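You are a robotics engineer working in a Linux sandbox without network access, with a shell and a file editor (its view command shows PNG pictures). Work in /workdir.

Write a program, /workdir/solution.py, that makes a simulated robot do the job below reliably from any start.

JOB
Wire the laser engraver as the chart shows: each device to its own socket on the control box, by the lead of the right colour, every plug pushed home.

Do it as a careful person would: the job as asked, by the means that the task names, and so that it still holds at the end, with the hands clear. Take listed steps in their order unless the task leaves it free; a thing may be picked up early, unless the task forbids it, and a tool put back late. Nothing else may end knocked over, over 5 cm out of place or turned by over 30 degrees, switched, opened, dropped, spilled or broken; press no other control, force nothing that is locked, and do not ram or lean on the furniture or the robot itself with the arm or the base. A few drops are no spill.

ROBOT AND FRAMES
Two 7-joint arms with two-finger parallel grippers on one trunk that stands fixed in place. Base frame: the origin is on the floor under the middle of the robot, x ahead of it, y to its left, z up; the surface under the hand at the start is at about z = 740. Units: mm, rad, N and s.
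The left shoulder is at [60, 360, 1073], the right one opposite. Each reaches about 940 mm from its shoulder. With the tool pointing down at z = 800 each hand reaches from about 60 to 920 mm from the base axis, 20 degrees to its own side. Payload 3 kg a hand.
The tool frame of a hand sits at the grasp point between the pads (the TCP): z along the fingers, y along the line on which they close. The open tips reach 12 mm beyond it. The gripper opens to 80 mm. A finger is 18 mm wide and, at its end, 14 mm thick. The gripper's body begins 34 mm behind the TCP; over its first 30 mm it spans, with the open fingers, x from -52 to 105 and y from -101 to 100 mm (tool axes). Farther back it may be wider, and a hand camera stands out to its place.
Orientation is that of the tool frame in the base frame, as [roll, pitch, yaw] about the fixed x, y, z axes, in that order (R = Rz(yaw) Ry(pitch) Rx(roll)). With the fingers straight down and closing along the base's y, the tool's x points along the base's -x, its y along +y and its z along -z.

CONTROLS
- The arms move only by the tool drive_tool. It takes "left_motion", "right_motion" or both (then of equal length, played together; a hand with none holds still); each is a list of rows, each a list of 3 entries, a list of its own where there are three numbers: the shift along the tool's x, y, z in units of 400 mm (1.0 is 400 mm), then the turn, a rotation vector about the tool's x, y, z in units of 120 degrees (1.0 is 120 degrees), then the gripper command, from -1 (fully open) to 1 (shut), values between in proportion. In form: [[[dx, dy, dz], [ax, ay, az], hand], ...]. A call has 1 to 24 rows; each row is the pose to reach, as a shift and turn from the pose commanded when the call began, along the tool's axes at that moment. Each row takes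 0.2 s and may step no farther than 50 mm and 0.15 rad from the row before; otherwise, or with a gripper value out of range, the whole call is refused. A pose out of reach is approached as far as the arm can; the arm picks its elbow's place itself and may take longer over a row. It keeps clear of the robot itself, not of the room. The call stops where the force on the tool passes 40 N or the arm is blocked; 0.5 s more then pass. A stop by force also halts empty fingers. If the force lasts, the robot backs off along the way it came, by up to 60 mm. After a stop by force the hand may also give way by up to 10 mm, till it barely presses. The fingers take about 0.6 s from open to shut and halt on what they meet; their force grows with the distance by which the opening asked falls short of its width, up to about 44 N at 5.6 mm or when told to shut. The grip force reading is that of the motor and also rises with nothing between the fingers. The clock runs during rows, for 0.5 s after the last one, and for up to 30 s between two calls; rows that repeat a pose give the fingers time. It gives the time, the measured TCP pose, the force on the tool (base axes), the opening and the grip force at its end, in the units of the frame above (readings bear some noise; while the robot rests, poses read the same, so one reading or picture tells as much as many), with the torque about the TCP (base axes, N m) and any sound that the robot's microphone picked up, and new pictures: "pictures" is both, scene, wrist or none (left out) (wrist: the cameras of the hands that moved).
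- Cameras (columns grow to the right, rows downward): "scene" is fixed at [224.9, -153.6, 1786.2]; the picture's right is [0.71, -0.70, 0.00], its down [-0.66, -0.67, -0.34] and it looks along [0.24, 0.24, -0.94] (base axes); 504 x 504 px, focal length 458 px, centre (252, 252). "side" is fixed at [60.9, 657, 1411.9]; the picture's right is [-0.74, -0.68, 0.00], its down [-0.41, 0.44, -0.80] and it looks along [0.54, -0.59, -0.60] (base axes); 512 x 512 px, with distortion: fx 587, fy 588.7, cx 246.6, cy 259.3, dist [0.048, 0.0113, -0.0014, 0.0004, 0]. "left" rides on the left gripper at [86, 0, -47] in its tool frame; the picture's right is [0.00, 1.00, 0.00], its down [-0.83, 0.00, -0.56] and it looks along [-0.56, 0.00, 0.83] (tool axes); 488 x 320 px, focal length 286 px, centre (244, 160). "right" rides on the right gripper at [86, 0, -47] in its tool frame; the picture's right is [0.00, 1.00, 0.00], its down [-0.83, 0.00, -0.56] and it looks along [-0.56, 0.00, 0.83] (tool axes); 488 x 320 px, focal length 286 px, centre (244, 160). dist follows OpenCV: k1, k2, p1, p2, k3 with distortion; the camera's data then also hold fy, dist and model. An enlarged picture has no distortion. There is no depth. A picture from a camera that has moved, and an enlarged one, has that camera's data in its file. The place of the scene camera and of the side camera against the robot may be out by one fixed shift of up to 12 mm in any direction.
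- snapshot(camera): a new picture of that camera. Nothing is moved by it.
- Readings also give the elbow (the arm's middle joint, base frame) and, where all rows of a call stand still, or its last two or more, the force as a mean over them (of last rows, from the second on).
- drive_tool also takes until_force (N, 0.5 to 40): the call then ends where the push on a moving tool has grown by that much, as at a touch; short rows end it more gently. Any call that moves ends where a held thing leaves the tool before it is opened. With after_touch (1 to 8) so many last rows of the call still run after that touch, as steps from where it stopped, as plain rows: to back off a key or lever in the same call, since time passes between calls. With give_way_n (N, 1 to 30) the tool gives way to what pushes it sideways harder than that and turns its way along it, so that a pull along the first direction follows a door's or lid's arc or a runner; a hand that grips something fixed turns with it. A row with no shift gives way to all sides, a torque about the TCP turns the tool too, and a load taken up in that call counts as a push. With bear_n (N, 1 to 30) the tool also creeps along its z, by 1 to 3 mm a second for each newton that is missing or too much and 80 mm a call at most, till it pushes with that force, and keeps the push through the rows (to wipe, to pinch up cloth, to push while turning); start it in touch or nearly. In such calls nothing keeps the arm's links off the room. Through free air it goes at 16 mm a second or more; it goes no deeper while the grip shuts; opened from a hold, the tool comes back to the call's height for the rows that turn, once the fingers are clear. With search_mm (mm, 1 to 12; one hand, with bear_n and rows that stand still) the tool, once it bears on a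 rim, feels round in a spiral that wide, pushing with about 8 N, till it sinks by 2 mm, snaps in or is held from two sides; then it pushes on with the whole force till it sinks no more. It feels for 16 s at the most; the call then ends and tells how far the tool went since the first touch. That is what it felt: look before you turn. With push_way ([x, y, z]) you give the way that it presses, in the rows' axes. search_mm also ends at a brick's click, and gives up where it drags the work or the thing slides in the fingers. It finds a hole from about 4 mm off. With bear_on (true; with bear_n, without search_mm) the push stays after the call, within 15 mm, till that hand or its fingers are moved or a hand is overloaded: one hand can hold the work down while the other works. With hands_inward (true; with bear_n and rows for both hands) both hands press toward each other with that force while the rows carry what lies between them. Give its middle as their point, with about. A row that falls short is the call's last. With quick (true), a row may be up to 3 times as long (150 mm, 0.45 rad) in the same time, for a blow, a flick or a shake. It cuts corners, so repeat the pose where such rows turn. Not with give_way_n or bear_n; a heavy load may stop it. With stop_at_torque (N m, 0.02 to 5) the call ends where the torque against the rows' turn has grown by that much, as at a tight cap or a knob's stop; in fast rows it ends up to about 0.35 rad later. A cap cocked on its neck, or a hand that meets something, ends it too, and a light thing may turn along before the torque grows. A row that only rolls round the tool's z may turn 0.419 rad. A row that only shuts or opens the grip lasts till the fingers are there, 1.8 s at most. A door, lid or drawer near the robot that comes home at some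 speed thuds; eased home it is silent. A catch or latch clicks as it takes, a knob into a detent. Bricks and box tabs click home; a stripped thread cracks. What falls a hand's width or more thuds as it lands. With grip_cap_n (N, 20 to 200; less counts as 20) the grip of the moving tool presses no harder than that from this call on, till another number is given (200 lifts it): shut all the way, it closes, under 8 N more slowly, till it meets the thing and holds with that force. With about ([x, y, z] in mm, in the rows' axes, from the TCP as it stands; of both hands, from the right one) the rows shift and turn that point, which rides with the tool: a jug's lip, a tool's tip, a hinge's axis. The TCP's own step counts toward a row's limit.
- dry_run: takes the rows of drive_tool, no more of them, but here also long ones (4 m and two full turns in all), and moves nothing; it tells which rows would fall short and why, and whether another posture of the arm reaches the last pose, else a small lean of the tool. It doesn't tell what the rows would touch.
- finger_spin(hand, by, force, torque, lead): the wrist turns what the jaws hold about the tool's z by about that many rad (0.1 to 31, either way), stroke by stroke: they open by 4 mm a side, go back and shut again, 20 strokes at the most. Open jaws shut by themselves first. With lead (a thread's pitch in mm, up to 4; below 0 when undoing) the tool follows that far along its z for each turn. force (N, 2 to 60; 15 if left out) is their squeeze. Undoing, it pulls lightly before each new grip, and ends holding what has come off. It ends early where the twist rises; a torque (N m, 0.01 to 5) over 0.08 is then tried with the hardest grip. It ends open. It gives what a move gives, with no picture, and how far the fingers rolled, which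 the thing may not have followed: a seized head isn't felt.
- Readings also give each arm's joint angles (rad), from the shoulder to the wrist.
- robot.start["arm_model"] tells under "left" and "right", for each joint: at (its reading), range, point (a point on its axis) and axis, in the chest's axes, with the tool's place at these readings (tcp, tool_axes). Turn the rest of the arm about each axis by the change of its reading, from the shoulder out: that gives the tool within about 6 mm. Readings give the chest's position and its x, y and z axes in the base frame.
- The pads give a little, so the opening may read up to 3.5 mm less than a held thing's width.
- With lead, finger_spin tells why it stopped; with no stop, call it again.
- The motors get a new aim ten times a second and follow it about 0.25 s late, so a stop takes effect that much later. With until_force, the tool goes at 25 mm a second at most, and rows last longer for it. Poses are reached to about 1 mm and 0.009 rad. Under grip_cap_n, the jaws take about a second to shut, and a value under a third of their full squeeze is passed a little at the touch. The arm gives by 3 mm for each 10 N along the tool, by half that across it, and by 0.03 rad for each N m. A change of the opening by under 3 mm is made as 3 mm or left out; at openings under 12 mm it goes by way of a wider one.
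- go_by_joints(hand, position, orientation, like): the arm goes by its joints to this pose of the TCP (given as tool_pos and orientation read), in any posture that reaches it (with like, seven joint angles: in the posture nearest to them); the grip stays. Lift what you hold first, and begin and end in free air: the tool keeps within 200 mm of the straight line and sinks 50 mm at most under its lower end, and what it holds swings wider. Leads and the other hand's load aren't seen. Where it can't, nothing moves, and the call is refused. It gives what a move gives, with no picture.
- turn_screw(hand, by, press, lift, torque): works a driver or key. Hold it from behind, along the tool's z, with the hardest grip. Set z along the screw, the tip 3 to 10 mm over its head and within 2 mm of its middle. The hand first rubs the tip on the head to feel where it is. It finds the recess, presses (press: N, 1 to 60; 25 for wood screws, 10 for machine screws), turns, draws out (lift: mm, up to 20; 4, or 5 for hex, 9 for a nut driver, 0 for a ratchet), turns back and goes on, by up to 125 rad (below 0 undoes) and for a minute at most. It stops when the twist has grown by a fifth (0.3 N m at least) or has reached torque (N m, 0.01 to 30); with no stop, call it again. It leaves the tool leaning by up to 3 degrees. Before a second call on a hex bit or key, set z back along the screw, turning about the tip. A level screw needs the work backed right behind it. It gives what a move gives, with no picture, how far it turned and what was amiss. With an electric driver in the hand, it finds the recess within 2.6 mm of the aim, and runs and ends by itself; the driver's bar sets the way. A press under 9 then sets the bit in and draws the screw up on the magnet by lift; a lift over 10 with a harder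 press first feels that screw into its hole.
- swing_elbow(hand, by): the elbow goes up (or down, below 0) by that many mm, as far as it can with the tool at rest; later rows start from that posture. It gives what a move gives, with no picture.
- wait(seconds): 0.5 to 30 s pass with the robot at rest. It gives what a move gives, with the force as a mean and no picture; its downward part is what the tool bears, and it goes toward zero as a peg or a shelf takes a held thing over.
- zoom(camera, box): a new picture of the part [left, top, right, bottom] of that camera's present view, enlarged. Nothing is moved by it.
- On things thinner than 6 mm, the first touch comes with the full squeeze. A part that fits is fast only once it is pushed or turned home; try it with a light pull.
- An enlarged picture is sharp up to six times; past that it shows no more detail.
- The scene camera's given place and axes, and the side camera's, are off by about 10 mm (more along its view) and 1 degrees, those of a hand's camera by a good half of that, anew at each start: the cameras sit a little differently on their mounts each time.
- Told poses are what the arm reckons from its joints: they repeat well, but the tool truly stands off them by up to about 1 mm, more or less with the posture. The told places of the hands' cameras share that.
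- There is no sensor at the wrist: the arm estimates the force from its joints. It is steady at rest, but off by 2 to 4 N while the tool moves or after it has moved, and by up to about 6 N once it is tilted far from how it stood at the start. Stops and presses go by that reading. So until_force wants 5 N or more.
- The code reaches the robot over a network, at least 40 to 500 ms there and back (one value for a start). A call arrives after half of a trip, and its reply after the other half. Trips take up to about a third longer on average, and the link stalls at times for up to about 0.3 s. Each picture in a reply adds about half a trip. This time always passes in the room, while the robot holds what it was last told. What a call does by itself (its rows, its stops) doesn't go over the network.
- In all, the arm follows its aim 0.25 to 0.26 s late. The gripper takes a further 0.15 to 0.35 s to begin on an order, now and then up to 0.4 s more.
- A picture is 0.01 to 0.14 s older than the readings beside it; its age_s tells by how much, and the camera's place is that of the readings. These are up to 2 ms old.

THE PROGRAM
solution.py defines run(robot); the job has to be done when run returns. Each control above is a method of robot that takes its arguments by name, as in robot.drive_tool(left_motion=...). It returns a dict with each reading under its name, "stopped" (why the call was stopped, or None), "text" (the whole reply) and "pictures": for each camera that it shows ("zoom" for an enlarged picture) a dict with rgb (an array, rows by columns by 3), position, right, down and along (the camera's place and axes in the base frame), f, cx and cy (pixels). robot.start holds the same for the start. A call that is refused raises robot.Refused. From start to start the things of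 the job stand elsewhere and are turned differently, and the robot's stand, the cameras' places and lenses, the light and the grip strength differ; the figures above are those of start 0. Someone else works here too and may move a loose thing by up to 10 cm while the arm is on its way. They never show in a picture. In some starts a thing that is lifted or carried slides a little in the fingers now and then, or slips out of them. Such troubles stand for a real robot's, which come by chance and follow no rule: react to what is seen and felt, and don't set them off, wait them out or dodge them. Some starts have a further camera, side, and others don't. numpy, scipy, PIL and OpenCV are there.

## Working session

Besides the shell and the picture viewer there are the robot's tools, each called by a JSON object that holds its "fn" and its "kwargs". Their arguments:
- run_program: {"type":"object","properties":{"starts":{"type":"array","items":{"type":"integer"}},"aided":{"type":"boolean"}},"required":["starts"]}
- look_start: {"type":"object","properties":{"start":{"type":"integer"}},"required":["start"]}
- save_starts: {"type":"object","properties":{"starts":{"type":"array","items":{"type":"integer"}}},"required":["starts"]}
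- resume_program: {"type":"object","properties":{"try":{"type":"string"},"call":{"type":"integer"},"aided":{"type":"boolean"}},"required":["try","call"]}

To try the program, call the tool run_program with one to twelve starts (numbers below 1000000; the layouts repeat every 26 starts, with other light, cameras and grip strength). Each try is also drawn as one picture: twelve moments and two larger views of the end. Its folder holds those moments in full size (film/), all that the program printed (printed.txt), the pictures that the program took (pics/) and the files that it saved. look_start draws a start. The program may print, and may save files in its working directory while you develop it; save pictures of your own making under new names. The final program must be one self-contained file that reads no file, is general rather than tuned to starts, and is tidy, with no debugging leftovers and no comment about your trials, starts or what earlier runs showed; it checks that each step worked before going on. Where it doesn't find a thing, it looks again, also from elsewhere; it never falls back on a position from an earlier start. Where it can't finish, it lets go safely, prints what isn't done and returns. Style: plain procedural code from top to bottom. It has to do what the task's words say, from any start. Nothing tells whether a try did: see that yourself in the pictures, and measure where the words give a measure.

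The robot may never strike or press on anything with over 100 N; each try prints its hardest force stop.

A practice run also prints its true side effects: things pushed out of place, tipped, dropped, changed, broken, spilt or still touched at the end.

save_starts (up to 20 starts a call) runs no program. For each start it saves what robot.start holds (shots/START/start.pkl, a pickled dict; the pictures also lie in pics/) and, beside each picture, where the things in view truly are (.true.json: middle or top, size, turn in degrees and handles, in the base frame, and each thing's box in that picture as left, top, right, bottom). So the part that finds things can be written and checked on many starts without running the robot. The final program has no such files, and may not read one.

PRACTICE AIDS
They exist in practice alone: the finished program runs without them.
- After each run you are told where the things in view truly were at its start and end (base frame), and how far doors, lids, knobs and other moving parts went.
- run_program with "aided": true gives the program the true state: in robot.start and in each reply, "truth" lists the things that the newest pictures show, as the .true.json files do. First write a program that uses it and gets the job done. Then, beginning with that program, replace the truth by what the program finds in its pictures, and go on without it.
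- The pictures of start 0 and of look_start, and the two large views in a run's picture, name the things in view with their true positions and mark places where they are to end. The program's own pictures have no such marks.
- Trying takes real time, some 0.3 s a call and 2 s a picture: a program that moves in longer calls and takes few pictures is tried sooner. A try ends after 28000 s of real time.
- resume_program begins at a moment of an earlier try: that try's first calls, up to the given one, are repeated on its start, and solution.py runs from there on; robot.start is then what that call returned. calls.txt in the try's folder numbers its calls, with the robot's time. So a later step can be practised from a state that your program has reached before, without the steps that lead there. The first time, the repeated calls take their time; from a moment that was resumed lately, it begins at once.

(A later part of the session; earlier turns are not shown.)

```bash
cd /workdir && cat src/f_plan.py src/g_hands.py src/z_debug.py
```

```text
# ---------------------------------------------------------------- planning

def hand_points(angles, opening):
    """Points all over the gripper's lower parts, as seen from the TCP."""
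    edge = opening / 2
    blocks = (((-9, 9, 5), (edge, edge + 15, 4), (-4, 12, 4)),         # a fingertip
              ((-10, 10, 3), (edge, edge + 25, 4), (-34, -16, 3)),     # a finger's root
              ((-22, 22, 3), (0, 101, 9), (-80, -35, 3)),              # the body
              ((-52, -28, 3), (0, 12, 2), (-83, -47, 2)),              # the block opposite the camera
              ((70, 104, 4), (0, 16, 3), (-85, -49, 2)))               # the camera
    half = np.vstack([np.stack(np.meshgrid(*(np.linspace(*span) for span in block)), -1).reshape(-1, 3)
                      for block in blocks])
    return np.vstack([half, half * [1, -1, 1]]) @ tool_axes(angles).T


def has_room(s, points, plugs):
    """Whether these points are clear of the devices, the seated plugs and the given loose plugs."""
    tops = TABLE_Z + np.where(abs(points[:, 1] - s.box[1]) < 235, 73, 180)
    if np.maximum(s.front - points[:, 0], points[:, 2] - tops).min() < 3:
        return False
    blocks = [(socket.place - [PLUG_HALF[0], 0, 0], 0, PLUG_HALF + 2.5) for socket in s.sockets if socket.filled]
    blocks += [(plug.centre, plug.yaw, PLUG_HALF + 0.5) for plug in plugs]
    blocks += [(plug.centre - 13 * heading(plug.yaw), plug.yaw, [37, 3.4, 3.4]) for plug in plugs]     # pin and cord
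    return not any((abs((points - centre) @ turned(yaw)) < half).all(1).any() for centre, yaw, half in blocks)


def empty_sockets(s, colour):
    return [socket for socket in s.sockets if socket.colour == colour and not socket.filled]


def in_loop(s, place, yaw):
    """Whether a finger that came down here would be on or inside the loop of a wired lead."""
    deep, wide, _ = abs(turned(yaw)) @ [14, 30, 0]
    return np.sum((s.loops[:, 0] < place[0] + deep) & (abs(s.loops[:, 1] - place[1]) < wide)) > 30


def plan_grip(s, hand, plug, others, slide):
    """A way to take this plug from above by its sides, or None.

    The open fingers come down further along the plug's line, if possible outside all loops,
    and slide from there to the plug, combing crossing cords off it.
    """
    socket = empty_sockets(s, plug.colour)[-1]
    yaw = (plug.yaw + 70 * SIDE[hand] + 180) % 360 - 180 - 70 * SIDE[hand]
    position = plug.centre - GRIP_BEHIND * heading(yaw) + [0, 0, GRIP_ABOVE]
    short = [slide, slide / 2, 0]
    outside = [ahead for ahead in short if not in_loop(s, position + ahead * heading(yaw), yaw)] or [
        ahead for ahead in (45, 65, -40, 85, -65, 105, 125, -90, 145)
        if not in_loop(s, position + ahead * heading(yaw), yaw)]
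    for slides, (openings, tilt) in product((outside, short), (((28, 23), socket.tilt), ((23, 20), 16))):
        for ahead, opening in product(slides, openings):
            entry = position + ahead * heading(yaw)
            points = hand_points((yaw, tilt), opening)
            if all(has_room(s, place + points, others) for place in np.linspace(entry, position, 7)):
                return SimpleNamespace(position=position, entry=entry, angles=(yaw, tilt),
                                       opening=opening, socket=socket)
    return None


def plan_pinch(s, plug, others):
    """A way to pinch the plug's top, as square on as there is room, only to move it, or None."""
    yaws = sorted(range(-90, 91, 5), key=lambda yaw: abs((plug.yaw - yaw + 45) % 90 - 45) + abs(yaw) / 5)
    for behind, yaw, tilt in product((2, 6, 10, 15, 19), yaws, (8, 16)):
        deep, wide, _ = abs(turned(plug.yaw - yaw)) @ PLUG_HALF
        position = plug.centre - behind * heading(yaw) + [0, 0, PINCH_ABOVE]
        if (behind < deep + 6 and has_room(s, position + hand_points((yaw, tilt), 2 * wide + 12), others)
                and has_room(s, position + hand_points((yaw, tilt), 10), [])):
            return SimpleNamespace(position=position, entry=position, angles=(yaw, tilt),
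                                   opening=2 * wide + 12, socket=None)
    return None


def make_plan(s, hand, plug, others, way):
    """The plan to "grip" or to "pinch" the plug; grips that fail are begun from its other end."""
    if way == "pinch":
        return plan_pinch(s, plug, others)
    return plan_grip(s, hand, plug, others, -16 if tries_at(s, plug).count(way) % 2 else 26)


def free_place(s, plug, others):
    """Another place for the plug with room all round it: near by, and rather beside it than in line."""
    axes = turned(plug.yaw)
    clutter = np.vstack([find_clutter(view) for view in s.views])
    clutter = clutter[np.linalg.norm(clutter - plug.centre, axis=1) < 220] @ axes

    def cost(place):
        along, across, _ = (place - plug.centre) @ axes
        crowding = max([50 - np.linalg.norm(place - other.centre) for other in others], default=0)
        beneath = (abs(clutter - place @ axes)[:, :2] < [26, 14]).all(1).sum()
        return (abs(np.hypot(2 * along, across) - 25) + 10 * max(crowding, 0) + 8 * np.sqrt(beneath)
                + 5 * max(abs(place[1] - s.box[1]) - 350, 0) + 60 * in_loop(s, place, plug.yaw))

    return min((np.array([s.front - before, plug.centre[1] + aside, LYING_Z])
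                for before in range(120, 270, 7) for aside in range(-119, 120, 7)), key=cost)


def choose(s, hand, plugs, colours, laid):
    """The next plug to deal with and how.

    One that has just been laid ready comes first, then those nearest to the devices.
    Covered plugs, and ways that have failed, come last.
    """
    mine = sorted((plug for plug in plugs if plug.colour in colours),
                  key=lambda plug: (np.linalg.norm(plug.centre - laid) > 25, -plug.centre[0]))
    for patience, plug, way in product(range(8), mine, ("grip", "pinch")):
        if tries_at(s, plug).count(way) // 2 + plug.covered == patience:
            others = [other for other in plugs if other is not plug]
            if make_plan(s, hand, plug, others, way):
                return plug, others, way
    return None


# ---------------------------------------------------------------- handling plugs

def approach(s, hand, plug, others, way):
    """Hover over the plug, look at it anew and bring the open fingers round it. Gives the plan."""
    plan = make_plan(s, hand, plug, others, way)
    set_opening(s, hand, plan.opening, wait=False)
    for shift in ([0, 0, 140], [-60, 0, 170], [-20, 60, 180]):
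        move(s, hand, plan.position + shift, (plan.angles[0], 0))
        s.robot.tag = 'hover'  #DBG
        near = find_plugs(s, look_down(s, hand), plug.centre, 45, per_mm=2)
        dbg(s, 'hover', *[show(s, p) for p in near])  #DBG
        again = [other for other in near if other.colour == plug.colour and apart(plug, other) < 12]
        if again:
            break
    else:
        return None
    plug.centre = again[0].centre
    plug.yaw += (again[0].yaw - plug.yaw + 90) % 180 - 90
    plan = make_plan(s, hand, plug, others, way) or plan
    dbg(s, 'entry', np.linalg.norm(plan.entry - plan.position), np.linalg.norm((plug.centre - plan.position)[:2]))  #DBG
    set_opening(s, hand, plan.opening, wait=False)
    if (move(s, hand, plan.entry + [0, 0, 60], plan.angles, step=25)
            and all(move(s, hand, point, step=10, until_force=10) for point in (plan.entry, plan.position))):
        return plan
    return None


def holding(s, hand):
    return 10 < gap(s, hand) < 15


def grip_level(s, hand, plan):
    """Grip the plug lightly, press it level on the table and grip it hard.

    Gives the TCP's height over the plug's axis, or None. A plug whose tail was raised by its
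    cord sinks in the pressing and is gripped anew, that much higher up.
    """
    position = plan.position
    force = FIRM_PRESS if plan.socket.misses % 2 else LIGHT_PRESS
    for _ in range(4):
        set_opening(s, hand, 0)
        if not 10 < gap(s, hand) < 21:
            break
        hold_still(s, hand, 7, bear_n=force, push_way=(-tool_axes(plan.angles)[2]).tolist())
        here, _ = tool_pose(s, hand)
        above = here[2] - LYING_Z
        move(s, hand, here + [0, 0, 0.4 * force], grip_cap_n=200)
        dbg(s, 'gripped', gap(s, hand), above, force)  #DBG
        if 13.85 < gap(s, hand) < 15.5 and force == LIGHT_PRESS:    # the tail sticks up past the soft pads
            force, higher = FIRM_PRESS, 8
        elif -2.8 < above - GRIP_ABOVE < 2:
            return above if holding(s, hand) else None
        else:
            higher = np.clip(1.3 * (GRIP_ABOVE - above), -3, 6)
        set_opening(s, hand, plan.opening)
        position = position + [0, 0, higher]
        move(s, hand, position, plan.angles, until_force=10)
    dbg(s, 'no grip', gap(s, hand))  #DBG
    return None


def let_go(s, hand):
    set_opening(s, hand, max(gap(s, hand) + 10, 24))


def put_down(s, hand, plug, others, plan):
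    """Lay the held plug on a free place near where it came from. Gives that place."""
    offset = plan.position - plug.centre + [0, 0, 0.5]
    taken = list(others)
    for _ in range(3):
        place = free_place(s, plug, taken)
        here, _ = tool_pose(s, hand)
        level = max(here[2], LYING_Z + offset[2] + 22)
        dbg(s, 'put down', place - plug.centre, gap(s, hand))  #DBG
        if gap(s, hand) < 2:
            break
        over = [*(place + offset)[:2], level]
        for point, angles in (([*here[:2], level], None), (over, None), (over, plan.angles)):
            if not move(s, hand, point, angles, until_force=15):
                break
        here, _ = tool_pose(s, hand)
        if move(s, hand, [*here[:2], LYING_Z + offset[2]], step=10, until_force=8):
            break
        taken.append(SimpleNamespace(centre=place))
    let_go(s, hand)
    return tool_pose(s, hand)[0] - offset


def carry(s, hand, plan, above):
    """Take the held plug to just before its socket, turning it clear of the devices."""
    here, (yaw, tilt, _) = tool_pose(s, hand)
    before = plan.socket.place + [-PLUG_HALF[0] - PIN_LENGTH - GRIP_BEHIND - 8, 0, above]
    clear = s.front - 120
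    way = []
    while in_loop(s, here, yaw):    # first draw the plug out from under the loop, low down
        here = here - [30, 0, 0]
        way = [(plan.position + [0, 0, 18], (yaw, tilt)), (here + [0, 0, 18], (yaw, tilt))]
    way += [(here + [0, 0, 30], (yaw, tilt))]
    empty = empty_sockets(s, plan.socket.colour)
    span = np.linalg.norm(empty[0].place - empty[-1].place)
    if span > 150:      # a long lead's first plug goes high, or its stiff cord would push the other about
        level = here[2] + 110 + abs(before[1] - here[1]) / 4
        way += [([clear, here[1] + 0.2 * (before[1] - here[1]), level], (0.7 * yaw, 0)),
                ([s.front - 70, before[1], level], (0, 0))]
    else:
        start, level = here[1], here[2] + 80
        if span > 0:    # a short lead's comes from the middle, which leaves the other beside the socket
            start, level = SIDE[hand] * min(SIDE[hand] * start, SIDE[hand] * before[1] - 120), level - 25
        way += [([min(here[0], clear), start, level], (yaw, 0)),
                ([clear, before[1], max(before[2] + 25, level)], (0, 0))]
    way += [(before + [0, 0, 20], (0, tilt)), (before, (0, tilt))]
    peek(s, hand, plan.socket, 'grip')  #DBG
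    for place, angles in way:
        if not (move(s, hand, place, angles, until_force=15) and holding(s, hand)):
            dbg(s, 'carry failed', s.now[hand + '_finger_gap'], s.now[hand + '_ft_force'])  #DBG
            return False
    peek(s, hand, plan.socket, 'before')  #DBG
    return True


def push_home(s, hand):
    """Push straight on against the arm's own spring, then ease off."""
    goal = tool_pose(s, hand)[0] + [11, 0, 0]
    move(s, hand, goal, step=2, until_force=37)
    dbg(s, 'push on', s.now.get('heard'), s.now[hand + '_ft_force'])  #DBG
    if not s.now["stopped"]:
        move(s, hand, 2 * tool_pose(s, hand)[0] - goal, step=5)


def insert(s, hand, socket):
    """Feel the pin into the socket and push. Tells whether the plug snapped home."""
    start, angles = tool_pose(s, hand)
    for search in (5, 10):
        s.heard = ""
        hold_still(s, hand, bear_n=30, search_mm=search, push_way=tool_axes(angles)[0].tolist())
        depth = s.now.get(f"the {hand} tool went since the first touch", [0])[0]
        dbg(s, 'insert', socket.name, s.now.get('heard'), tool_pose(s, hand)[0] - start, depth, gap(s, hand), (s.now['stopped'] or '')[28:50])  #DBG
        if "snap" not in s.heard and 2 < depth < 10:
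            push_home(s, hand)
        if "snap" in s.heard:
            socket.tool = tool_pose(s, hand)
            return True
        move(s, hand, start, angles, step=10)
        peek(s, hand, socket, 'back')  #DBG
        if depth >= 10 or not holding(s, hand):     # the plug has turned or slid in the fingers
            break
    return False


def plug_in(s, hand, plug, others, plan):
    """Take the plug that lies between the fingers home, or else lay it down again."""
    above = grip_level(s, hand, plan)
    if above is None:
        let_go(s, hand)
    elif carry(s, hand, plan, above) and insert(s, hand, plan.socket):
        plan.socket.filled = True
        let_go(s, hand)
    else:
        plan.socket.misses += 1
        put_down(s, hand, plug, others, plan)


def fetch_by_cord(s, hand, colour):
    """Bring out a plug that hangs over the edge or lies hidden: lift its cord and lay it down anew."""
    seated, empty = sorted((socket for socket in s.sockets if socket.colour == colour),
                           key=lambda socket: not socket.filled)
    points = np.vstack([find_cord(s, view, colour) for view in s.views])
    if not seated.filled or len(points) < 20:
        return
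    place = points[np.linalg.norm(points - seated.place, axis=1).argmax()]
    set_opening(s, hand, 36, wait=False)
    for step in ("hover", "descend"):
        points = points[np.linalg.norm(points - place, axis=1) < 25]
        if len(points) < 5:
            return
        place = points.mean(0)
        along = np.linalg.svd(points - place, full_matrices=False)[2][0]
        yaw = (np.degrees(np.arctan2(along[1], along[0])) + 90) % 180 - 90
        dbg(s, 'cord', step, s.front - place[0], place[1] - s.box[1], yaw, len(points))  #DBG
        if step == "hover":
            move(s, hand, place + [0, 0, 160], (yaw, 0))
            points = find_cord(s, look_down(s, hand), colour)
    if move(s, hand, place + [0, 0, 70], (yaw, 0), until_force=10):
        move(s, hand, place + [0, 0, 6], step=10, until_force=10)
        set_opening(s, hand, 0)
        dbg(s, 'cord held', gap(s, hand))  #DBG
        reach = np.linalg.norm(place - seated.place)
        toward = np.sign(empty.place[1] - seated.place[1])
        for share in ([-0.75, 0, 0.45], [-0.4, 0, 0.83], [-0.35, 0.75 * toward, 0.2]):
            if 1 < gap(s, hand) < 9:
                move(s, hand, seated.place + reach * np.array(share), until_force=8)
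        let_go(s, hand)
    rise(s, hand)


def wire_lead(s, hand):
    """Plug in both ends of the lead of this hand that is next within reach."""
    colours = {socket.colour for socket in s.sockets if socket.hand == hand and not socket.filled}
    laid = np.zeros(3)
    for _ in range(7):
        if not any(empty_sockets(s, colour) for colour in colours):
            break
        choice = choose(s, hand, survey(s, hand, colours), colours, laid)
        if choice is None:
            for colour in colours:
                fetch_by_cord(s, hand, colour)
            break
        plug, others, way = choice
        dbg(s, 'choice', show(s, plug), way, 26)  #DBG
        colours, laid = {plug.colour}, np.zeros(3)
        plan = approach(s, hand, plug, others, way)
        s.tries.append((plug, way))
        if plan and way == "grip":
            plug_in(s, hand, plug, others, plan)
        elif plan:
            set_opening(s, hand, 0)
            laid = put_down(s, hand, plug, others, plan)
        rise(s, hand)
        save(s)  #DBG


def push_again(s, hand, socket):
    """Feel for the plug in this socket and push it once more. Tells whether it is still there."""
    position, angles = socket.tool
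    set_opening(s, hand, 24, wait=False)
    move(s, hand, position + [-20, 0, 80], angles)
    there = True
    if move(s, hand, position - [4, 0, 0], step=10, until_force=12):
        set_opening(s, hand, 0)
        there = gap(s, hand) > 10
        dbg(s, 'again', socket.name, gap(s, hand))  #DBG
        if holding(s, hand):
            hold_still(s, hand, grip_cap_n=200)
            push_home(s, hand)
        let_go(s, hand)
    rise(s, hand)
    return there


def wire_all(s):
    """The hands take turns, lead by lead; then each goes over its plugs once more."""
    for _ in range(7):
        for hand in SIDE:
            wire_lead(s, hand)
            park(s, hand)
        if all(socket.filled for socket in s.sockets):
            for hand in SIDE:
                for socket in sorted(s.sockets, key=lambda socket: abs(socket.place[1] - s.box[1])):
                    if socket.hand == hand:
                        socket.filled = push_again(s, hand, socket)
                park(s, hand)
        if all(socket.filled for socket in s.sockets):
            return


def run(robot):
    robot = Tap(robot)  #DBG
    s = SimpleNamespace(robot=robot, now=robot.start, heard="", mount={}, sockets=[], tries=[],
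                        yaw={"left": 0.0, "right": 0.0}, grip={"left": -1.0, "right": -1.0})
    if not map_installation(s):
        print("Not done: the sockets were not found, so no lead is plugged in.")
        return
    wire_all(s)
    save(s)  #DBG
    missing = [socket.name for socket in s.sockets if not socket.filled]
    print("Not done: no plug in " + ", ".join(missing) if missing else "All twelve plugs are home.")
import pickle
def dbg(s, *a):
    with np.printoptions(precision=1, suppress=True, linewidth=250):
        line = (f"[{s.now['clock']:.0f} #{s.robot.n}] " if s else '   ') + ' '.join(f'{x:.2f}' if isinstance(x, (float, np.floating)) else str(x) for x in a)
    open('debug.txt', 'a').write(line + '\n')
class Tap:
    def __init__(self, robot):
        self.r = robot; self.start = robot.start; self.Refused = robot.Refused; self.n = 0; self.log = []; self.tag = ''
    def __getattr__(self, name):
        f = getattr(self.r, name)
        def call(**kw):
            out = f(**kw); self.n += 1
            if name in ('snapshot', 'zoom'):
                P = list(out['pictures'].values())[0]
                self.log.append(dict(n=self.n, tag=self.tag, hand=kw['camera'], P=P, truth=out.get('truth'), state={k: v for k, v in out.items() if k not in ('pictures', 'text', 'truth')}))
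            return out
        return call
def save(s):
    pickle.dump(dict(log=s.robot.log, s={k: v for k, v in vars(s).items() if k not in ('robot', 'now', 'tries', 'views', 'loops')}), open('log.pkl', 'wb'))
def show(s, p):
    return f"{p.colour}({s.front - p.centre[0]:.0f},{p.centre[1] - s.box[1]:.0f},{p.yaw:.0f}d,{p.score:.2f}{',cov' if p.covered else ''})"
def trace(s, hand):
    p, a = tool_pose(s, hand)
    open('joints.txt', 'a').write(f"{s.robot.n} {hand[0]} {np.round(p).astype(int).tolist()} {np.round(a).astype(int).tolist()} q{np.round(s.now[hand + '_joint angles'], 1).tolist()} e{np.round(s.now[hand + '_elbow']).astype(int).tolist()} F{np.round(s.now[hand + '_ft_force']).astype(int).tolist()} g{s.now[hand + '_finger_gap']} {s.now.get('heard') or ''} {(s.now['stopped'] or '')[:70]}\n")
def peek(s, hand, socket, what):
    s.robot.tag = 'held'
    r = s.robot.snapshot(camera=hand)
    here, angles = tool_pose(s, hand)
    T = [t for t in r.get('truth') or [] if t['name'] == socket.colour + ' plug' and np.linalg.norm(t['centre'] - here) < 30]
    s.robot.log[-1]['pose'] = (here, angles, socket.colour, what)
    if T: dbg(s, '   peek', what, T[0]['centre'] - socket.place, 'in hand', (T[0]['centre'] - here) @ turned(angles[0]), 'tilt', T[0]['tilt'])
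```

```bash
cd /workdir && ls; ls runs 2>/dev/null | tail -15; cat brief.py; cat exp_head.py; cat exp.sh; cat exp.py; cat t_plan.py; cat lib.py
```

```text
__pycache__
args.txt
base.py
brief.py
build.sh
collect.py
dir.pkl
ed.py
exp.py
exp.sh
exp_head.py
geo.py
lib.py
mont.py
motion.py
pics
rect.py
rings.py
runs
seq.py
seq2.py
shots
show.sh
solution.py
src
src_015
src_020
src_026
src_032
start0
t_ba.py
t_box.py
t_clut.py
t_cord.py
t_det.py
t_det2.py
t_det3.py
t_det4.py
t_dir.py
t_dir2.py
t_plan.py
t_ring.py
t_ring2.py
t_seat.py
v
027_start23
028_start22
029_start18
030_start22
031_start22
032_start29
032_start32
032_start36
032_start37
032_start38
032_start43
032_start44
032_start48
032_start49
032_start51
import sys,re
for run in sys.argv[1:]:
    print('==',run); line=''
    for l in open(f'/workdir/runs/{run}/debug.txt'):
        m=re.match(r'\[(\d+) #(\d+)\] +(.*)',l)
        if not m: continue
        t,n,x=m.groups()
        x=x.replace(' on the control box','-box').replace(' on the device','-dev').replace('plan_','')
        w=x.split()
        if w[0]=='choice':
            if line: print(line)
            line=f'#{n} {w[1]} {w[2]}'+('' if w[3]=='26' else w[3])
        elif w[0]=='entry':
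            if float(w[1])>27: line+=f' entry{float(w[1]):.0f}'
            if 'pinch' in line[:60] and float(w[2])>3: line+=f' back{float(w[2]):.0f}'
        elif w[0]=='again':
            if line and not line.startswith('again'): print(line); line='again'
            line+=f' {w[1]}:{float(w[2]):.1f}'
        elif w[0]=='push' and line.startswith('again'):
            if w[2]!='None': line+=' '+w[2]
        elif w[0]=='gripped': line+=f' g{float(w[1]):.1f}/{float(w[2]):.1f}'+('F' if w[3:]==['22'] else '')
        elif w[0]=='insert':
            m=re.match(r'insert (\S+) (.*?) \[(.*)\] (\S+)',x); line+=f' | {m[1]} {m[2]} d{float(m[4]):.1f}'+('' if m[2]=='snap' else ' ['+' '.join(m[3].split())+']')
        elif w[0]=='push': line+=' push:'+w[2]
        elif w[0]=='put': line+=' put['+','.join(str(int(float(v))) for v in re.search(r'\[(.*)\]',x)[1].split()[:2])+']g'+w[-1][:-1]
        elif w[0]=='MISS':
            v=re.findall(r'\[(.*?)\]',x); e=[round(float(a)) for a in v[2].split()]
            if 25<e[2]<36 and 'stopped' in x: pass
            elif 'stopped' in x or max(map(abs,e))>12: line+=f' {"STOP" if "stopped" in x else "MISS"}#{n}{e}'.replace(', ',',')
        elif w[0]=='peek':
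            if w[1]=='before':
                e=[float(a) for a in re.findall(r'\[(.*?)\]',x)[0].split()]
                if abs(e[1])>1.9 or abs(e[2])>1.9 or abs(e[0]+32)>4 or int(w[-1])<86: line+=f' OFF{e}t{w[-1]}'
        elif w[0]=='seat':
            if int(w[2])<14 or int(w[3][1:-1])>35: line+=f'\n  seat#{n} {w[1]} {w[2]} {w[3]}'
        elif w[0]=='survey':
            if int(w[2])>4: line+=f'\n  survey#{n} {w[2]} '+' '.join(w[3:])
        elif w[0]=='hover':
            if len(w)==1: line+=' hover:none'
        elif w[0]!='mount': line+=' '+x[:40]
    print(line)

def short(k): return k.name.replace(' on the control box', '-box').replace(' on the device', '-dev')
def restore(robot, run, filled=()):
    robot = Tap(robot)
    D = pickle.load(open(f'/workdir/runs/{run}/log.pkl', 'rb'))
    s = SimpleNamespace(robot=robot, now=robot.start, tries=[], **D['s'])
    for k in s.sockets: k.filled = short(k) in filled; k.misses = 0
    for hand in SIDE:
        s.yaw[hand] = -70.0 * SIDE[hand]
        s.yaw[hand] = tool_pose(s, hand)[1][0]
        s.grip[hand] = 1 - gap(s, hand) / 40
    return s
def sock(s, name):
    return [k for k in s.sockets if short(k) == name][0]
def tell(s, hand, colour, what=''):
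    r = s.robot.snapshot(camera=hand); here, angles = tool_pose(s, hand)
    T = sorted([t for t in r.get('truth') or [] if t['name'] == colour + ' plug'], key=lambda t: np.linalg.norm(np.array(t['centre']) - here))[:1]
    with np.printoptions(precision=1, suppress=True):
        print(what, here, angles, 'F', s.now[hand + '_ft_force'], 'T', s.now[hand + '_wrist_torque'], 'gap', gap(s, hand), s.now[hand + '_finger_force'], [((np.array(t['centre']) - here) @ turned(angles[0]), t['centre'][2], t['tilt'], t['yaw']) for t in T], s.now.get('heard'), (s.now['stopped'] or '')[:60])
cd /workdir && cat src/[a-y]_*.py src/z_debug.py exp_head.py exp.py > solution.py && python3 -m py_compile solution.py
def run(robot):
    s = restore(robot, '026_start22', 'AIR-dev AIR-box Y-dev Y-box'.split()); hand = 'left'
    rise(s, hand)
    park(s, hand); save(s)
import sys,time
from lib import *
def test(run,ns,filled,hand,colour):
    D=load(run); s=SimpleNamespace(**D['s']); s.tries=[]
    for k in s.sockets: k.filled = k.name.replace(' on the control box', '-box').replace(' on the device', '-dev') in filled.split()
    class R:
        def snapshot(self,camera): return {'pictures':{camera:self.P}}
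    s.robot=R(); s.views=[]; seen=[]
    for n in ns:
        s.robot.P=min((e for e in D['log'] if e['tag']=='survey'),key=lambda e:abs(e['n']-n))['P']
        v=look_down(s,hand); s.views.append(v); seen+=find_plugs(s,v,v['position']+[50,0,0],250)
    plugs=[]
    for p in sorted(seen,key=lambda p:-p.score):
        if all(apart(p,o)>12 for o in plugs) and sum(o.colour==p.colour for o in plugs)<2: plugs.append(p)
    loose=[k.colour for k in s.sockets if not k.filled]
    t=time.time(); s.loops=np.vstack([np.empty((0,3))]+[find_cord(s,v,c) for v in s.views for c in CHART.values() if c not in loose]); print(run,len(s.loops),'t',round(time.time()-t,2))
    for p in plugs:
        if p.colour in colour:
            t=time.time(); o=[q for q in plugs if q is not p]
            g=make_plan(s,hand,p,o,'grip'); h=make_plan(s,hand,p,o,'pinch')
            print('  ',show(s,p),'grip',g and (round((g.entry-g.position)@heading(g.angles[0])),g.opening,g.angles[1],in_loop(s,g.entry,g.angles[0])),'pinch',h and (h.angles,round(h.opening),round(np.linalg.norm((h.position-p.centre)[:2]))),round(time.time()-t,2))
S='AIR-dev AIR-box Y-dev Y-box'
test('026_start22',[313,315],S,'left','red')
test('026_start18',[323,325],S+' POWER-dev POWER-box LASER-dev','right','white')
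test('026_start23',[156,158],'AIR-dev AIR-box','right','orange')
test('026_start23',[196,198,200,202],'AIR-dev AIR-box Y-dev','right','orange')
test('026_start15',[250,252],S+' POWER-dev POWER-box','right','yellow white')
test('026_start13',[411,413],S+' POWER-dev POWER-box LASER-dev LASER-box FAN-dev FAN-box','right','yellow')
import pickle,glob,cv2,numpy as np
from mont import mont
src=''.join(open(f).read() for f in sorted(glob.glob('src/[a-y]_*.py')))+open('src/z_debug.py').read()
exec(src)
def load(run):
    D=pickle.load(open(f'runs/{run}/log.pkl','rb'))
    for e in D['log']:
        if e['hand'] in D['s']['mount']: e['V']=corrected(e['P'],D['s']['mount'][e['hand']])
    return D
np.set_printoptions(precision=1,suppress=True,linewidth=200)
```

```bash
cd /workdir && python3 brief.py 032_start49 032_start29 032_start36 | cut -c1-260
```

```text
== 032_start49
#60 blue(45,13,-110d,0.73) pinch put[-75,56]g28.6
#77 blue(118,68,-110d,0.64) pinch put[-79,7]g27.0
#94 blue(194,75,-130d,0.70) pinch put[-44,-28]g27.1
#111 blue(234,49,-140d,0.69) grip g13.1/10.4 | AIR-dev snap d6.5
#134 blue(122,81,-70d,0.66) grip g13.1/10.8 | AIR-box snap d7.0
  survey#172 9 white(203,-102,90d,0.85) white(161,-100,90d,0.85) yellow(242,-98,90d,0.73) yellow(284,-96,90d,0.69) orange(49,-216,110d,0.62) orange(8,-205,110d,0.54)
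#172 orange(8,-205,110d,0.54) pinch back10 put[-111,-21]g27.1
#189 orange(118,-225,90d,0.63) grip g13.1/9.5 | Y-dev snap d7.1
#212 orange(23,-163,0d,0.66) pinch back10
#222 orange(23,-163,0d,0.61) pinch back10
#232 orange(22,-163,0d,0.55) pinch back10
#242 orange(23,-162,0d,0.51) pinch back10
  survey#266 9 orange(22,-162,0d,0.50)
#266 orange(22,-162,0d,0.50) pinch back10
#277 red(151,15,-70d,0.67) grip g13.1/11.0 | POWER-dev snap d6.0
#300 red(218,25,-100d,0.73) grip g13.1/11.1 | POWER-box snap d6.5
  survey#338 9 white(162,-100,90d,0.86) white(213,-107,80d,0.82) yellow(241,-97,90d,0.71) yellow(283,-96,90d,0.70) orange(22,-162,0d,0.45)
#338 white(162,-100,90d,0.86) grip g13.1/11.4 | LASER-dev snap d9.6
#361 white(212,-101,90d,0.84) pinch put[35,0]g27.0
#378 white(175,-99,90d,0.74) grip g13.1/10.8 | LASER-box snap d5.8
#402 green(242,100,-90d,0.72) grip g13.1/10.1 | FAN-dev snap d6.8
#425 green(285,94,-110d,0.70) grip g13.1/10.3 | FAN-box snap d6.1
  survey#463 9 yellow(242,-98,90d,0.72) yellow(284,-96,90d,0.69) orange(23,-161,0d,0.46)
#463 yellow(242,-98,90d,0.72) grip entry45 g13.1/11.4 | X-dev snap d7.6
#488 yellow(305,-105,110d,0.68) grip g13.1/10.9 | X-box snap d7.2 UNTWIST True [1.702, 0.677, -1.171, 2.00
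  survey#528 9 orange(24,-162,0d,0.45)
#528 orange(24,-162,0d,0.45) pinch back10
  survey#552 9 orange(24,-162,0d,0.39)
#552 orange(24,-162,0d,0.39) pinch back10
  survey#576 9 orange(24,-161,0d,0.35)
#576 orange(24,-161,0d,0.35) pinch back10
  survey#600 9 orange(24,-161,0d,0.29)
#600 orange(24,-161,0d,0.29) pinch back10
  survey#624 9 orange(23,-162,0d,0.25)
#624 orange(23,-162,0d,0.25) pinch back10
  survey#648 9 orange(23,-161,0d,0.22)
#648 orange(23,-161,0d,0.22) pinch back10
  survey#672 9 orange(24,-161,0d,0.15)
#672 orange(24,-161,0d,0.15) pinch back10
  survey#698 9 orange(24,-161,0d,0.10)
#698 orange(24,-161,0d,0.10) pinch back10
  survey#722 9 orange(23,-162,0d,0.06)
#722 orange(23,-162,0d,0.06) pinch back10
  survey#746 9 orange(24,-162,0d,-0.00)
#746 orange(24,-162,0d,-0.00) pinch back10
  survey#770 9 orange(24,-161,0d,-0.04)
#770 orange(24,-161,0d,-0.04) pinch back10
  survey#794 9 orange(23,-161,0d,-0.09) cord hover 172.13 -192.99 -81.68 713 cord descend 170.57 -189.38 -78.43 300 cord held 3.50 STOP#802[0,-11,7]
  survey#825 9 orange(20,-195,90d,0.28) cord hover 141.57 -112.81 39.02 278 cord descend 128.77 -120.04 -48.04 238 STOP#829[1,0,6] cord held 0.00
#841 orange(22,-212,-40d,0.62) pinch back15
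#853 orange(21,-212,-40d,0.59) pinch back15
#865 orange(22,-212,-40d,0.54) pinch back15
  survey#889 9 orange(21,-211,-40d,0.46)
#889 orange(21,-211,-40d,0.46) pinch back15 UNTWIST True [1.543, 0.201, -1.206, 2.38
  survey#914 9 orange(22,-212,-40d,0.42)
#914 orange(22,-212,-40d,0.42) pinch back15
  survey#938 9 orange(22,-211,-30d,0.39)
#938 orange(22,-211,-30d,0.39) pinch back15
  survey#962 9 orange(22,-211,-40d,0.36)
#962 orange(22,-211,-40d,0.36) pinch back15
== 032_start29
#60 blue(68,31,-120d,0.71) pinch put[-79,49]g27.1
#77 blue(147,79,-120d,0.72) grip g13.2/9.7 | AIR-dev snap d6.7
#100 blue(115,90,-60d,0.69) grip g13.0/11.2 | AIR-box None d5.1 [18.4 -1.2 1.5] STOP#117[-11,0,0] push:None | AIR-box snap d6.5
#128 orange(28,-130,110d,0.68) pinch put[-91,35]g30.0
#145 orange(121,-97,120d,0.57) pinch put[-41,0]g27.1
#160 orange(120,-97,120d,0.55) pinch put[-41,7]g28.8
#177 orange(170,-98,140d,0.68) grip g13.2/8.3 | Y-dev snap d6.9
#200 orange(112,-84,90d,0.59) grip g13.0/11.5 | Y-box snap d7.3
#224 red(179,1,-80d,0.70) grip g13.2/10.8 | POWER-dev snap d7.4
#247 red(220,-9,-70d,0.68) grip g13.2/10.3 | POWER-box None d4.5 [17.1 -0.4 0.8] push:snap MISS#278[-5,-22,-1]
  survey#287 9 yellow(265,8,90d,0.70) yellow(307,8,90d,0.68) white(123,-149,100d,0.49) white(150,-143,90d,0.45,cov)
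#287 white(123,-149,100d,0.49) pinch hover:none hover:none MISS#303[-6,-23,-1]
  survey#312 9 white(124,-149,90d,0.46)
#312 white(124,-149,90d,0.46) pinch hover:none hover:none MISS#328[-5,-22,0]
  survey#337 9 white(151,-142,90d,0.43) white(124,-145,100d,0.42)
#337 white(151,-142,90d,0.43) pinch hover:none hover:none put[-33,7]g27.1 STOP#349[17,-2,1] MISS#362[-5,-24,1]
  survey#371 9 white(156,-139,90d,0.51) white(125,-141,100d,0.44)
#371 white(156,-139,90d,0.51) pinch put[-34,7]g27.1 STOP#379[29,-6,4] STOP#382[2,-1,-17] MISS#392[-5,-23,0]
  survey#401 9 white(156,-134,90d,0.66) white(125,-136,100d,0.46)
#401 white(156,-134,90d,0.66) pinch put[-34,7]g27.1 STOP#409[29,-7,0] STOP#412[1,-4,-6] STOP#413[1,-7,-88] CAUGHT [7.3, 1.1, -2.1] MISS#425[-5,-23,-1]
  survey#426 5 white(156,-134,90d,0.73) white(123,-137,100d,0.56)
#426 white(123,-137,100d,0.56) grip STOP#430[1,0,11] MISS#441[-6,-22,-1]
  survey#450 9 white(155,-133,90d,0.72) white(122,-136,100d,0.44)
#450 white(122,-136,100d,0.44) grip
#462 green(256,107,-100d,0.70) grip g13.0/11.2 | FAN-dev snap d7.4
#485 green(312,134,-140d,0.69) grip g13.0/11.2 | FAN-box snap d7.0 MISS#514[-6,-20,0]
  survey#515 5 yellow(266,8,90d,0.70) yellow(308,8,90d,0.69) white(155,-125,90d,0.66) white(115,-125,90d,0.65)
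#515 white(115,-125,90d,0.65) pinch put[-89,14]g27.4 STOP#523[77,-9,2]
#531 white(122,-117,90d,0.62) pinch put[-82,0]g27.4
#548 white(203,-115,100d,0.82) grip g13.2/11.0 | LASER-dev snap d7.1
#571 white(154,-120,80d,0.71) grip g13.0/10.9 | LASER-box snap d5.9
#598 yellow(265,8,90d,0.70) grip g13.2/10.7 | X-dev snap d7.2
#621 yellow(301,-26,110d,0.69) grip g13.0/11.2 | X-box None d2.9 [13.1 1.7 -0.2] push:snap
again POWER-box:13.4 FAN-box:13.2 AIR-box:13.2 AIR-dev:13.4 FAN-dev:13.4 POWER-dev:13.2 X-box:13.4 LASER-box:13.4 Y-box:13.2 Y-dev:13.4 LASER-dev:13.4 X-dev:13.4
== 032_start36
#60 blue(39,42,-110d,0.76) pinch put[-94,42]g27.1
#77 blue(134,81,-140d,0.67) grip g13.1/9.8 | AIR-dev snap d7.3
#100 blue(97,116,-80d,0.71) pinch put[-92,-14]g26.9
#117 blue(186,103,-110d,0.72) grip g13.1/11.2 OFF[-36.5, -0.4, -0.0]t90 | AIR-box snap d7.4
#141 orange(62,-180,70d,0.71) pinch put[-58,56]g0.0
#154 orange(33,-195,50d,0.76) pinch put[-87,77]g29.8
#173 orange(111,-134,50d,0.69) pinch put[-44,63]g27.3
#190 orange(155,-74,70d,0.71) pinch put[33,-21]g28.1
#207 orange(132,-92,70d,0.67) pinch put[-65,35]g30.1
#224 orange(192,-54,80d,0.73) pinch put[37,-7]g29.9
#241 orange(161,-62,80d,0.54) pinch put[39,0]g38.2
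#259 red(152,-0,-100d,0.75) grip g13.1/11.3 | POWER-dev snap d7.5
#282 red(208,4,-90d,0.75) grip g13.1/10.6 | POWER-box None d4.0 [14.7 -0.6 1.8] push:snap
#310 orange(126,-57,80d,0.59) pinch put[-57,28]g30.1
#327 orange(179,-25,70d,0.68) pinch put[38,-7]g29.1
#344 orange(140,-31,70d,0.67) pinch put[-72,21]g29.5
#361 orange(218,-7,90d,0.74) pinch put[41,0]g27.1
#378 orange(174,-6,90d,0.78) pinch put[39,0]g26.9
#395 orange(134,-6,80d,0.70) grip g13.1/10.6 | Y-dev None d2.6 [13.6 0.2 -0.5] push:snap
#420 orange(175,-61,130d,0.52) grip g13.3/7.1 g13.1/10.6 | Y-box snap d7.2
#449 green(261,134,-80d,0.69) grip g13.1/10.9 | FAN-dev snap d5.7
#472 green(300,124,-120d,0.68) grip g13.1/10.9 | FAN-box snap d7.4
#496 white(134,-115,80d,0.77) grip g13.1/10.5 | LASER-dev snap d7.1
#519 white(220,-126,140d,0.58) grip g13.2/9.7 OFF[-31.1, 0.4, 3.1]t95 | LASER-box snap d9.7
#544 yellow(250,-50,100d,0.68) grip entry45 g13.1/10.5 | X-dev snap d6.3
#569 yellow(310,-65,110d,0.73) grip g13.1/10.8 | X-box snap d7.0
again POWER-box:13.4 FAN-box:13.3 AIR-box:13.4 AIR-dev:13.5 FAN-dev:13.3 POWER-dev:13.3 X-box:13.4 LASER-box:13.4 STOP#658[-11,0,0] Y-box:13.4 Y-dev:13.4 STOP#675[-10,0,0] LASER-dev:13.4 X-dev:13.4
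```

```bash
cd /workdir && cat seq2.py; grep -n "survey" runs/032_start36/debug.txt | sed -n 5,18p | cut -c1-220; python3 seq2.py 032_start36:188,222,239,325,359,376
```

```text
import sys
from lib import *
ims=[];lab=[]
for a in sys.argv[1:]:
    run,ns=a.split(':'); D=load(run)
    for n in ns.split(','):
        e=min(D['log'],key=lambda e:abs(e['n']-int(n)))
        ims.append(e['P']['rgb'][...,::-1].copy()); lab.append(f"{run[4:]} {e['n']} {e['tag']}")
mont(ims[:16],'v/a.png',4 if len(ims)>6 else 3 if len(ims)>4 else 2,1.0 if len(ims)>6 else 1.3,lab)
47:[272 #141] survey right 2 white(217,-130,100d,0.84) white(176,-121,100d,0.82) orange(102,-169,70d,0.72) orange(62,-180,70d,0.71) yellow(250,-47,100d,0.70) yellow(291,-55,100d,0.69)
52:[301 #154] survey right 2 orange(33,-195,50d,0.76) orange(102,-169,70d,0.70)
57:[341 #173] survey right 3 orange(125,-114,70d,0.69) orange(111,-134,50d,0.69)
62:[377 #190] survey right 2 orange(189,-62,110d,0.71) orange(155,-74,70d,0.71)
67:[411 #207] survey right 2 orange(132,-92,70d,0.67) orange(158,-88,110d,0.64)
72:[445 #224] survey right 2 orange(192,-54,80d,0.73) orange(228,-57,130d,0.59)
77:[478 #241] survey right 2 orange(181,-59,110d,0.57) orange(161,-62,80d,0.54)
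82:[516 #259] survey left 2 red(152,-0,-100d,0.75) red(183,20,-100d,0.74) green(303,129,-90d,0.68) green(261,134,-80d,0.68)
91:[587 #282] survey left 2 red(208,4,-90d,0.75)
103:[660 #310] survey right 3 white(217,-130,100d,0.84) white(178,-123,110d,0.79) yellow(249,-48,100d,0.70) yellow(290,-56,100d,0.70) orange(126,-57,80d,0.59) orange(144,-59,100d,0.51)
108:[693 #327] survey right 2 orange(211,-31,120d,0.70) orange(179,-25,70d,0.68)
113:[725 #344] survey right 2 orange(140,-31,70d,0.67) orange(164,-31,110d,0.65)
118:[760 #361] survey right 2 orange(218,-7,90d,0.74) orange(250,-14,130d,0.65)
123:[792 #378] survey right 2 orange(174,-6,90d,0.78) orange(209,-14,120d,0.66)
```

View /workdir/v/a.png

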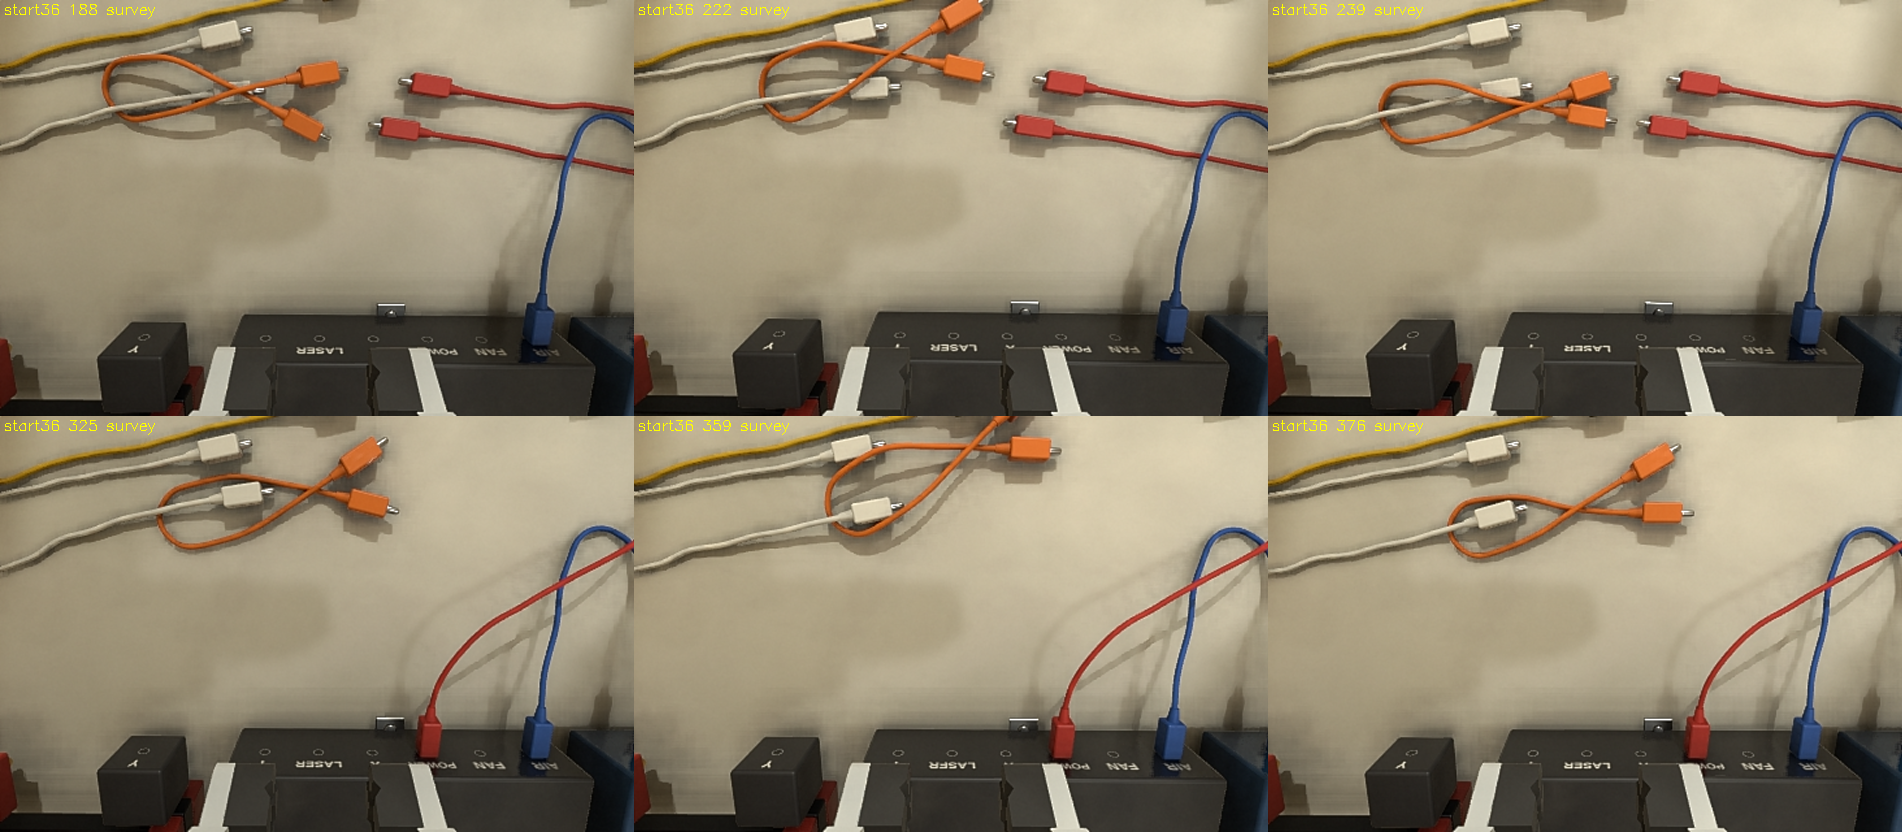

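```bash
cd /workdir && cat t_dir.py; cat t_dir2.py; cat ed.py
```

```text
import sys,os
from lib import *
rows=[];ims=[];lab=[]
class R:
    def snapshot(self,camera): return {'pictures':{camera:self.P}}
for run in sys.argv[1:]:
    D=load(run); s=SimpleNamespace(**D['s']); s.robot=R()
    for k in s.sockets: k.filled=False
    txt=open(f'runs/{run}/debug.txt').read()
    import re
    for m in re.finditer(r'#(\d+)\] choice (\w+)\((-?\d+),(-?\d+),(-?\d+)d',txt):
        n=int(m[1]); c=np.array([s.front-int(m[3]),s.box[1]+int(m[4]),LYING_Z])
        es=[e for e in D['log'] if (e['tag']=='survey' and n-3<=e['n']<=n) or (e['tag']=='hover' and e['n']==n+2)]
        for e in es:
            if not in_full_view(e['V'],c): continue
            s.robot.P=e['P']; v=look_down(s,e['hand'])
            so=s.sockets; s.sockets=[k for k in so if k.colour==m[2]]
            ps=[p for p in find_plugs(s,v,c,40,per_mm=2 if e['tag']=='hover' else 1) if np.linalg.norm(p.centre-c)<12]; s.sockets=so
            if not ps: continue
            p=ps[0]; y0=int(m[5]); yaw=y0+(p.yaw-y0+90)%180-90
            im=v['brightness' if p.colour=='white' else p.colour]
            t=[tail_strength(v,im,p.centre,w) for w in (yaw,yaw+180)]
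            b=[patch(v,im,p.centre,w,-np.arange(18,24),np.arange(-1,2)) for w in (yaw,yaw+180)]
            b=[x.min(1).mean() if p.colour=='white' else x.mean() for x in b]
            u=project(v,p.centre).astype(int); crop=cv2.copyMakeBorder(e['P']['rgb'][...,::-1],60,60,60,60,0)[u[1]:u[1]+120,u[0]:u[0]+120]
            crop=cv2.resize(crop,(240,240),interpolation=cv2.INTER_CUBIC); q=(project(v,p.centre+40*heading(yaw))-u)*2+120; cv2.circle(crop,tuple(q.astype(int)),4,(255,0,255),-1)
            rows.append((run,n,e['tag'],p.colour,t,b,crop))
pickle.dump(rows,open('dir.pkl','wb')); print(len(rows))
from lib import *
rows=pickle.load(open('dir.pkl','rb')); ims=[];lab=[]
for tag in('survey','hover'):
  for white in (False,True):
    R=[r for r in rows if r[2]==tag and (r[3]=='white')==white]
    dt=np.array([r[4][0]-r[4][1] for r in R]); db=np.array([r[5][0]-r[5][1] for r in R])
    print(tag,white,len(R),'tail',np.percentile(dt,[0,1,5,50]).round(2).tolist(),'boot',np.percentile(db,[0,1,5,50]).round(2).tolist(),'neg',(dt<0).sum(),(db<0).sum(),(dt+db<0).sum())
    for r,a,b in zip(R,dt,db):
        if a<0 or b<-0.02 or a+b<0.15: ims.append(r[6]); lab.append(f'{r[0][9:]}#{r[1]}{tag[0]} {a:.2f} {b:.2f}')
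print(len(ims)); mont(ims[:32],'v/a.png',8,1.0,lab)
def sub(p,a,b,n=1):
    p='src/'+p+'.py'; t=open(p).read(); assert t.count(a)>=1,(p,a); open(p,'w').write(t.replace(a,b) if n==0 else t.replace(a,b,n))
def cut(p,a,b,new):
    p='src/'+p+'.py'; t=open(p).read(); i=t.index(a); j=t.index(b,i) if b else len(t); open(p,'w').write(t[:i]+new+t[j:])
```

```bash
cd /workdir && python3 brief.py 032_start37 | cut -c1-250
```

```text
== 032_start37
 MISS#41[-28,-36,1]
#60 blue(43,166,-60d,0.64) pinch put[-92,-42]g27.1
#77 blue(124,127,-90d,0.69) grip g13.4/9.2 | AIR-dev snap d7.8
#100 blue(113,112,-60d,0.63) grip g13.1/11.0 | AIR-box snap d6.4
#124 orange(64,-196,50d,0.72) pinch put[-69,63]g27.1
#141 orange(130,-135,60d,0.69) grip g13.4/9.8 | Y-dev snap d9.5
#164 orange(43,-124,20d,0.70) grip g13.3/11.0 | Y-box snap d9.4
#188 red(84,-10,-70d,0.67) pinch put[-78,-42]g27.1
#205 red(153,-51,-80d,0.71) pinch put[-29,0]g27.1
#222 red(176,-51,-90d,0.72) grip g13.1/11.1 | POWER-dev snap d6.9
#245 red(166,-62,-80d,0.59) grip g13.4/11.3 | POWER-box None d3.2 [17.3 2.3 3.2] STOP#262[-10,0,1] push:None | POWER-box None d5.2 [18.2 2.7 3.4] push:None put[38,7]g13.1
#280 red(125,-55,-40d,0.64) grip g13.3/10.3F | POWER-box snap d8.7
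#304 white(183,-100,70d,0.77) grip g13.1/10.5 | LASER-dev snap d5.9
#329 white(238,-54,90d,0.77) grip g13.1/10.2 | LASER-box snap d7.5
#353 green(261,85,-90d,0.71) grip g13.1/11.6 | FAN-dev snap d7.6
#376 green(299,86,-120d,0.69) grip g13.1/10.6 | FAN-box snap d6.0
#400 yellow(207,-128,120d,0.68) pinch put[-25,-35]g27.1
#421 yellow(223,-158,-50d,0.53) grip g13.4/9.6 | X-dev None d7.6 [13.7 -1.4 -2.] push:None | X-dev None d2.7 [24.3 2.3 0.9] STOP#445[-11,0,0] push:None put[-26,-14]g13.2
#458 yellow(256,-163,110d,0.68) grip g14.0/6.4F g14.0/6.5F g18.7/15.6F g18.5/16.2F no grip 28.60 MISS#495[-9,-57,-2]
  survey#504 9 yellow(178,-3,-10d,0.65)
#504 yellow(178,-3,-10d,0.65) grip entry40 no grip 0.00 MISS#522[-10,-57,-2]
  survey#531 9 yellow(146,-14,-20d,0.69)
#531 yellow(146,-14,-20d,0.69) grip entry65 no grip 0.00 MISS#549[-11,-55,-1]
  survey#558 9 yellow(117,-35,-40d,0.67)
#558 yellow(117,-35,-40d,0.67) grip entry40 no grip 0.00 MISS#576[-10,-57,0]
  survey#585 9 yellow(96,-61,-50d,0.68)
#585 yellow(96,-61,-50d,0.68) grip entry40 no grip 0.00 MISS#605[-9,-56,1]
  survey#614 9 yellow(90,-79,120d,0.43) yellow(83,-89,-60d,0.29,cov)
#614 yellow(90,-79,120d,0.43) pinch put[-30,49]g13.2 MISS#636[-10,-56,-1]
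  survey#645 9 yellow(104,-31,-20d,0.66)
#645 yellow(104,-31,-20d,0.66) grip entry65 no grip 0.00 MISS#663[-12,-54,-1]
  survey#672 9 yellow(45,-1,20d,0.61)
#672 yellow(45,-1,20d,0.61) grip STOP#676[2,1,22] MISS#687[-10,-55,0]
  survey#696 9 yellow(45,-2,20d,0.56)
#696 yellow(45,-2,20d,0.56) grip g13.4/9.4F carry failed 13.30 [0.1, -1.4, 0.7] put[-77,7]g13.3 MISS#722[-11,-55,0]
  survey#731 9 yellow(122,10,30d,0.66)
#731 yellow(122,10,30d,0.66) grip entry90 no grip 2.80 MISS#749[-10,-57,-2]
  survey#758 9 yellow(97,38,60d,0.64)
#758 yellow(97,38,60d,0.64) grip entry65 g13.4/6.5 g13.4/10.0 OFF[-47.8, -0.2, 2.0]t98 | X-dev None d8.3 [33.3 1.2 -4.6] push:None | X-dev None d5.6 [31. 0.8 -5.3] STOP#787[-10,0,0] push:None put[-52,7]g13.4 MISS#805[-11,-54,0]
  survey#814 9 yellow(150,38,60d,0.66)
#814 yellow(150,38,60d,0.66) grip entry90 g13.6/6.5F g13.4/6.6F g13.2/11.9F OFF[-26.8, -0.2, 0.0]t87 | X-dev snap d8.0 MISS#856[-11,-56,-2]
  survey#865 9  cord hover 303.01 -245.19 -12.96 326 cord descend 296.82 -244.17 -15.54 239 cord held 3.00 STOP#871[-1,18,-21] STOP#872[-43,7,-55]
#881 yellow(289,-169,-180d,0.62) grip g13.1/11.1 | X-box snap d7.3
again POWER-box:13.4 FAN-box:13.4 AIR-box:13.4 AIR-dev:13.4 FAN-dev:13.4 POWER-dev:13.4 X-box:13.4 LASER-box:13.3 Y-box:13.4 Y-dev:13.4 LASER-dev:13.4 X-dev:13.1
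```

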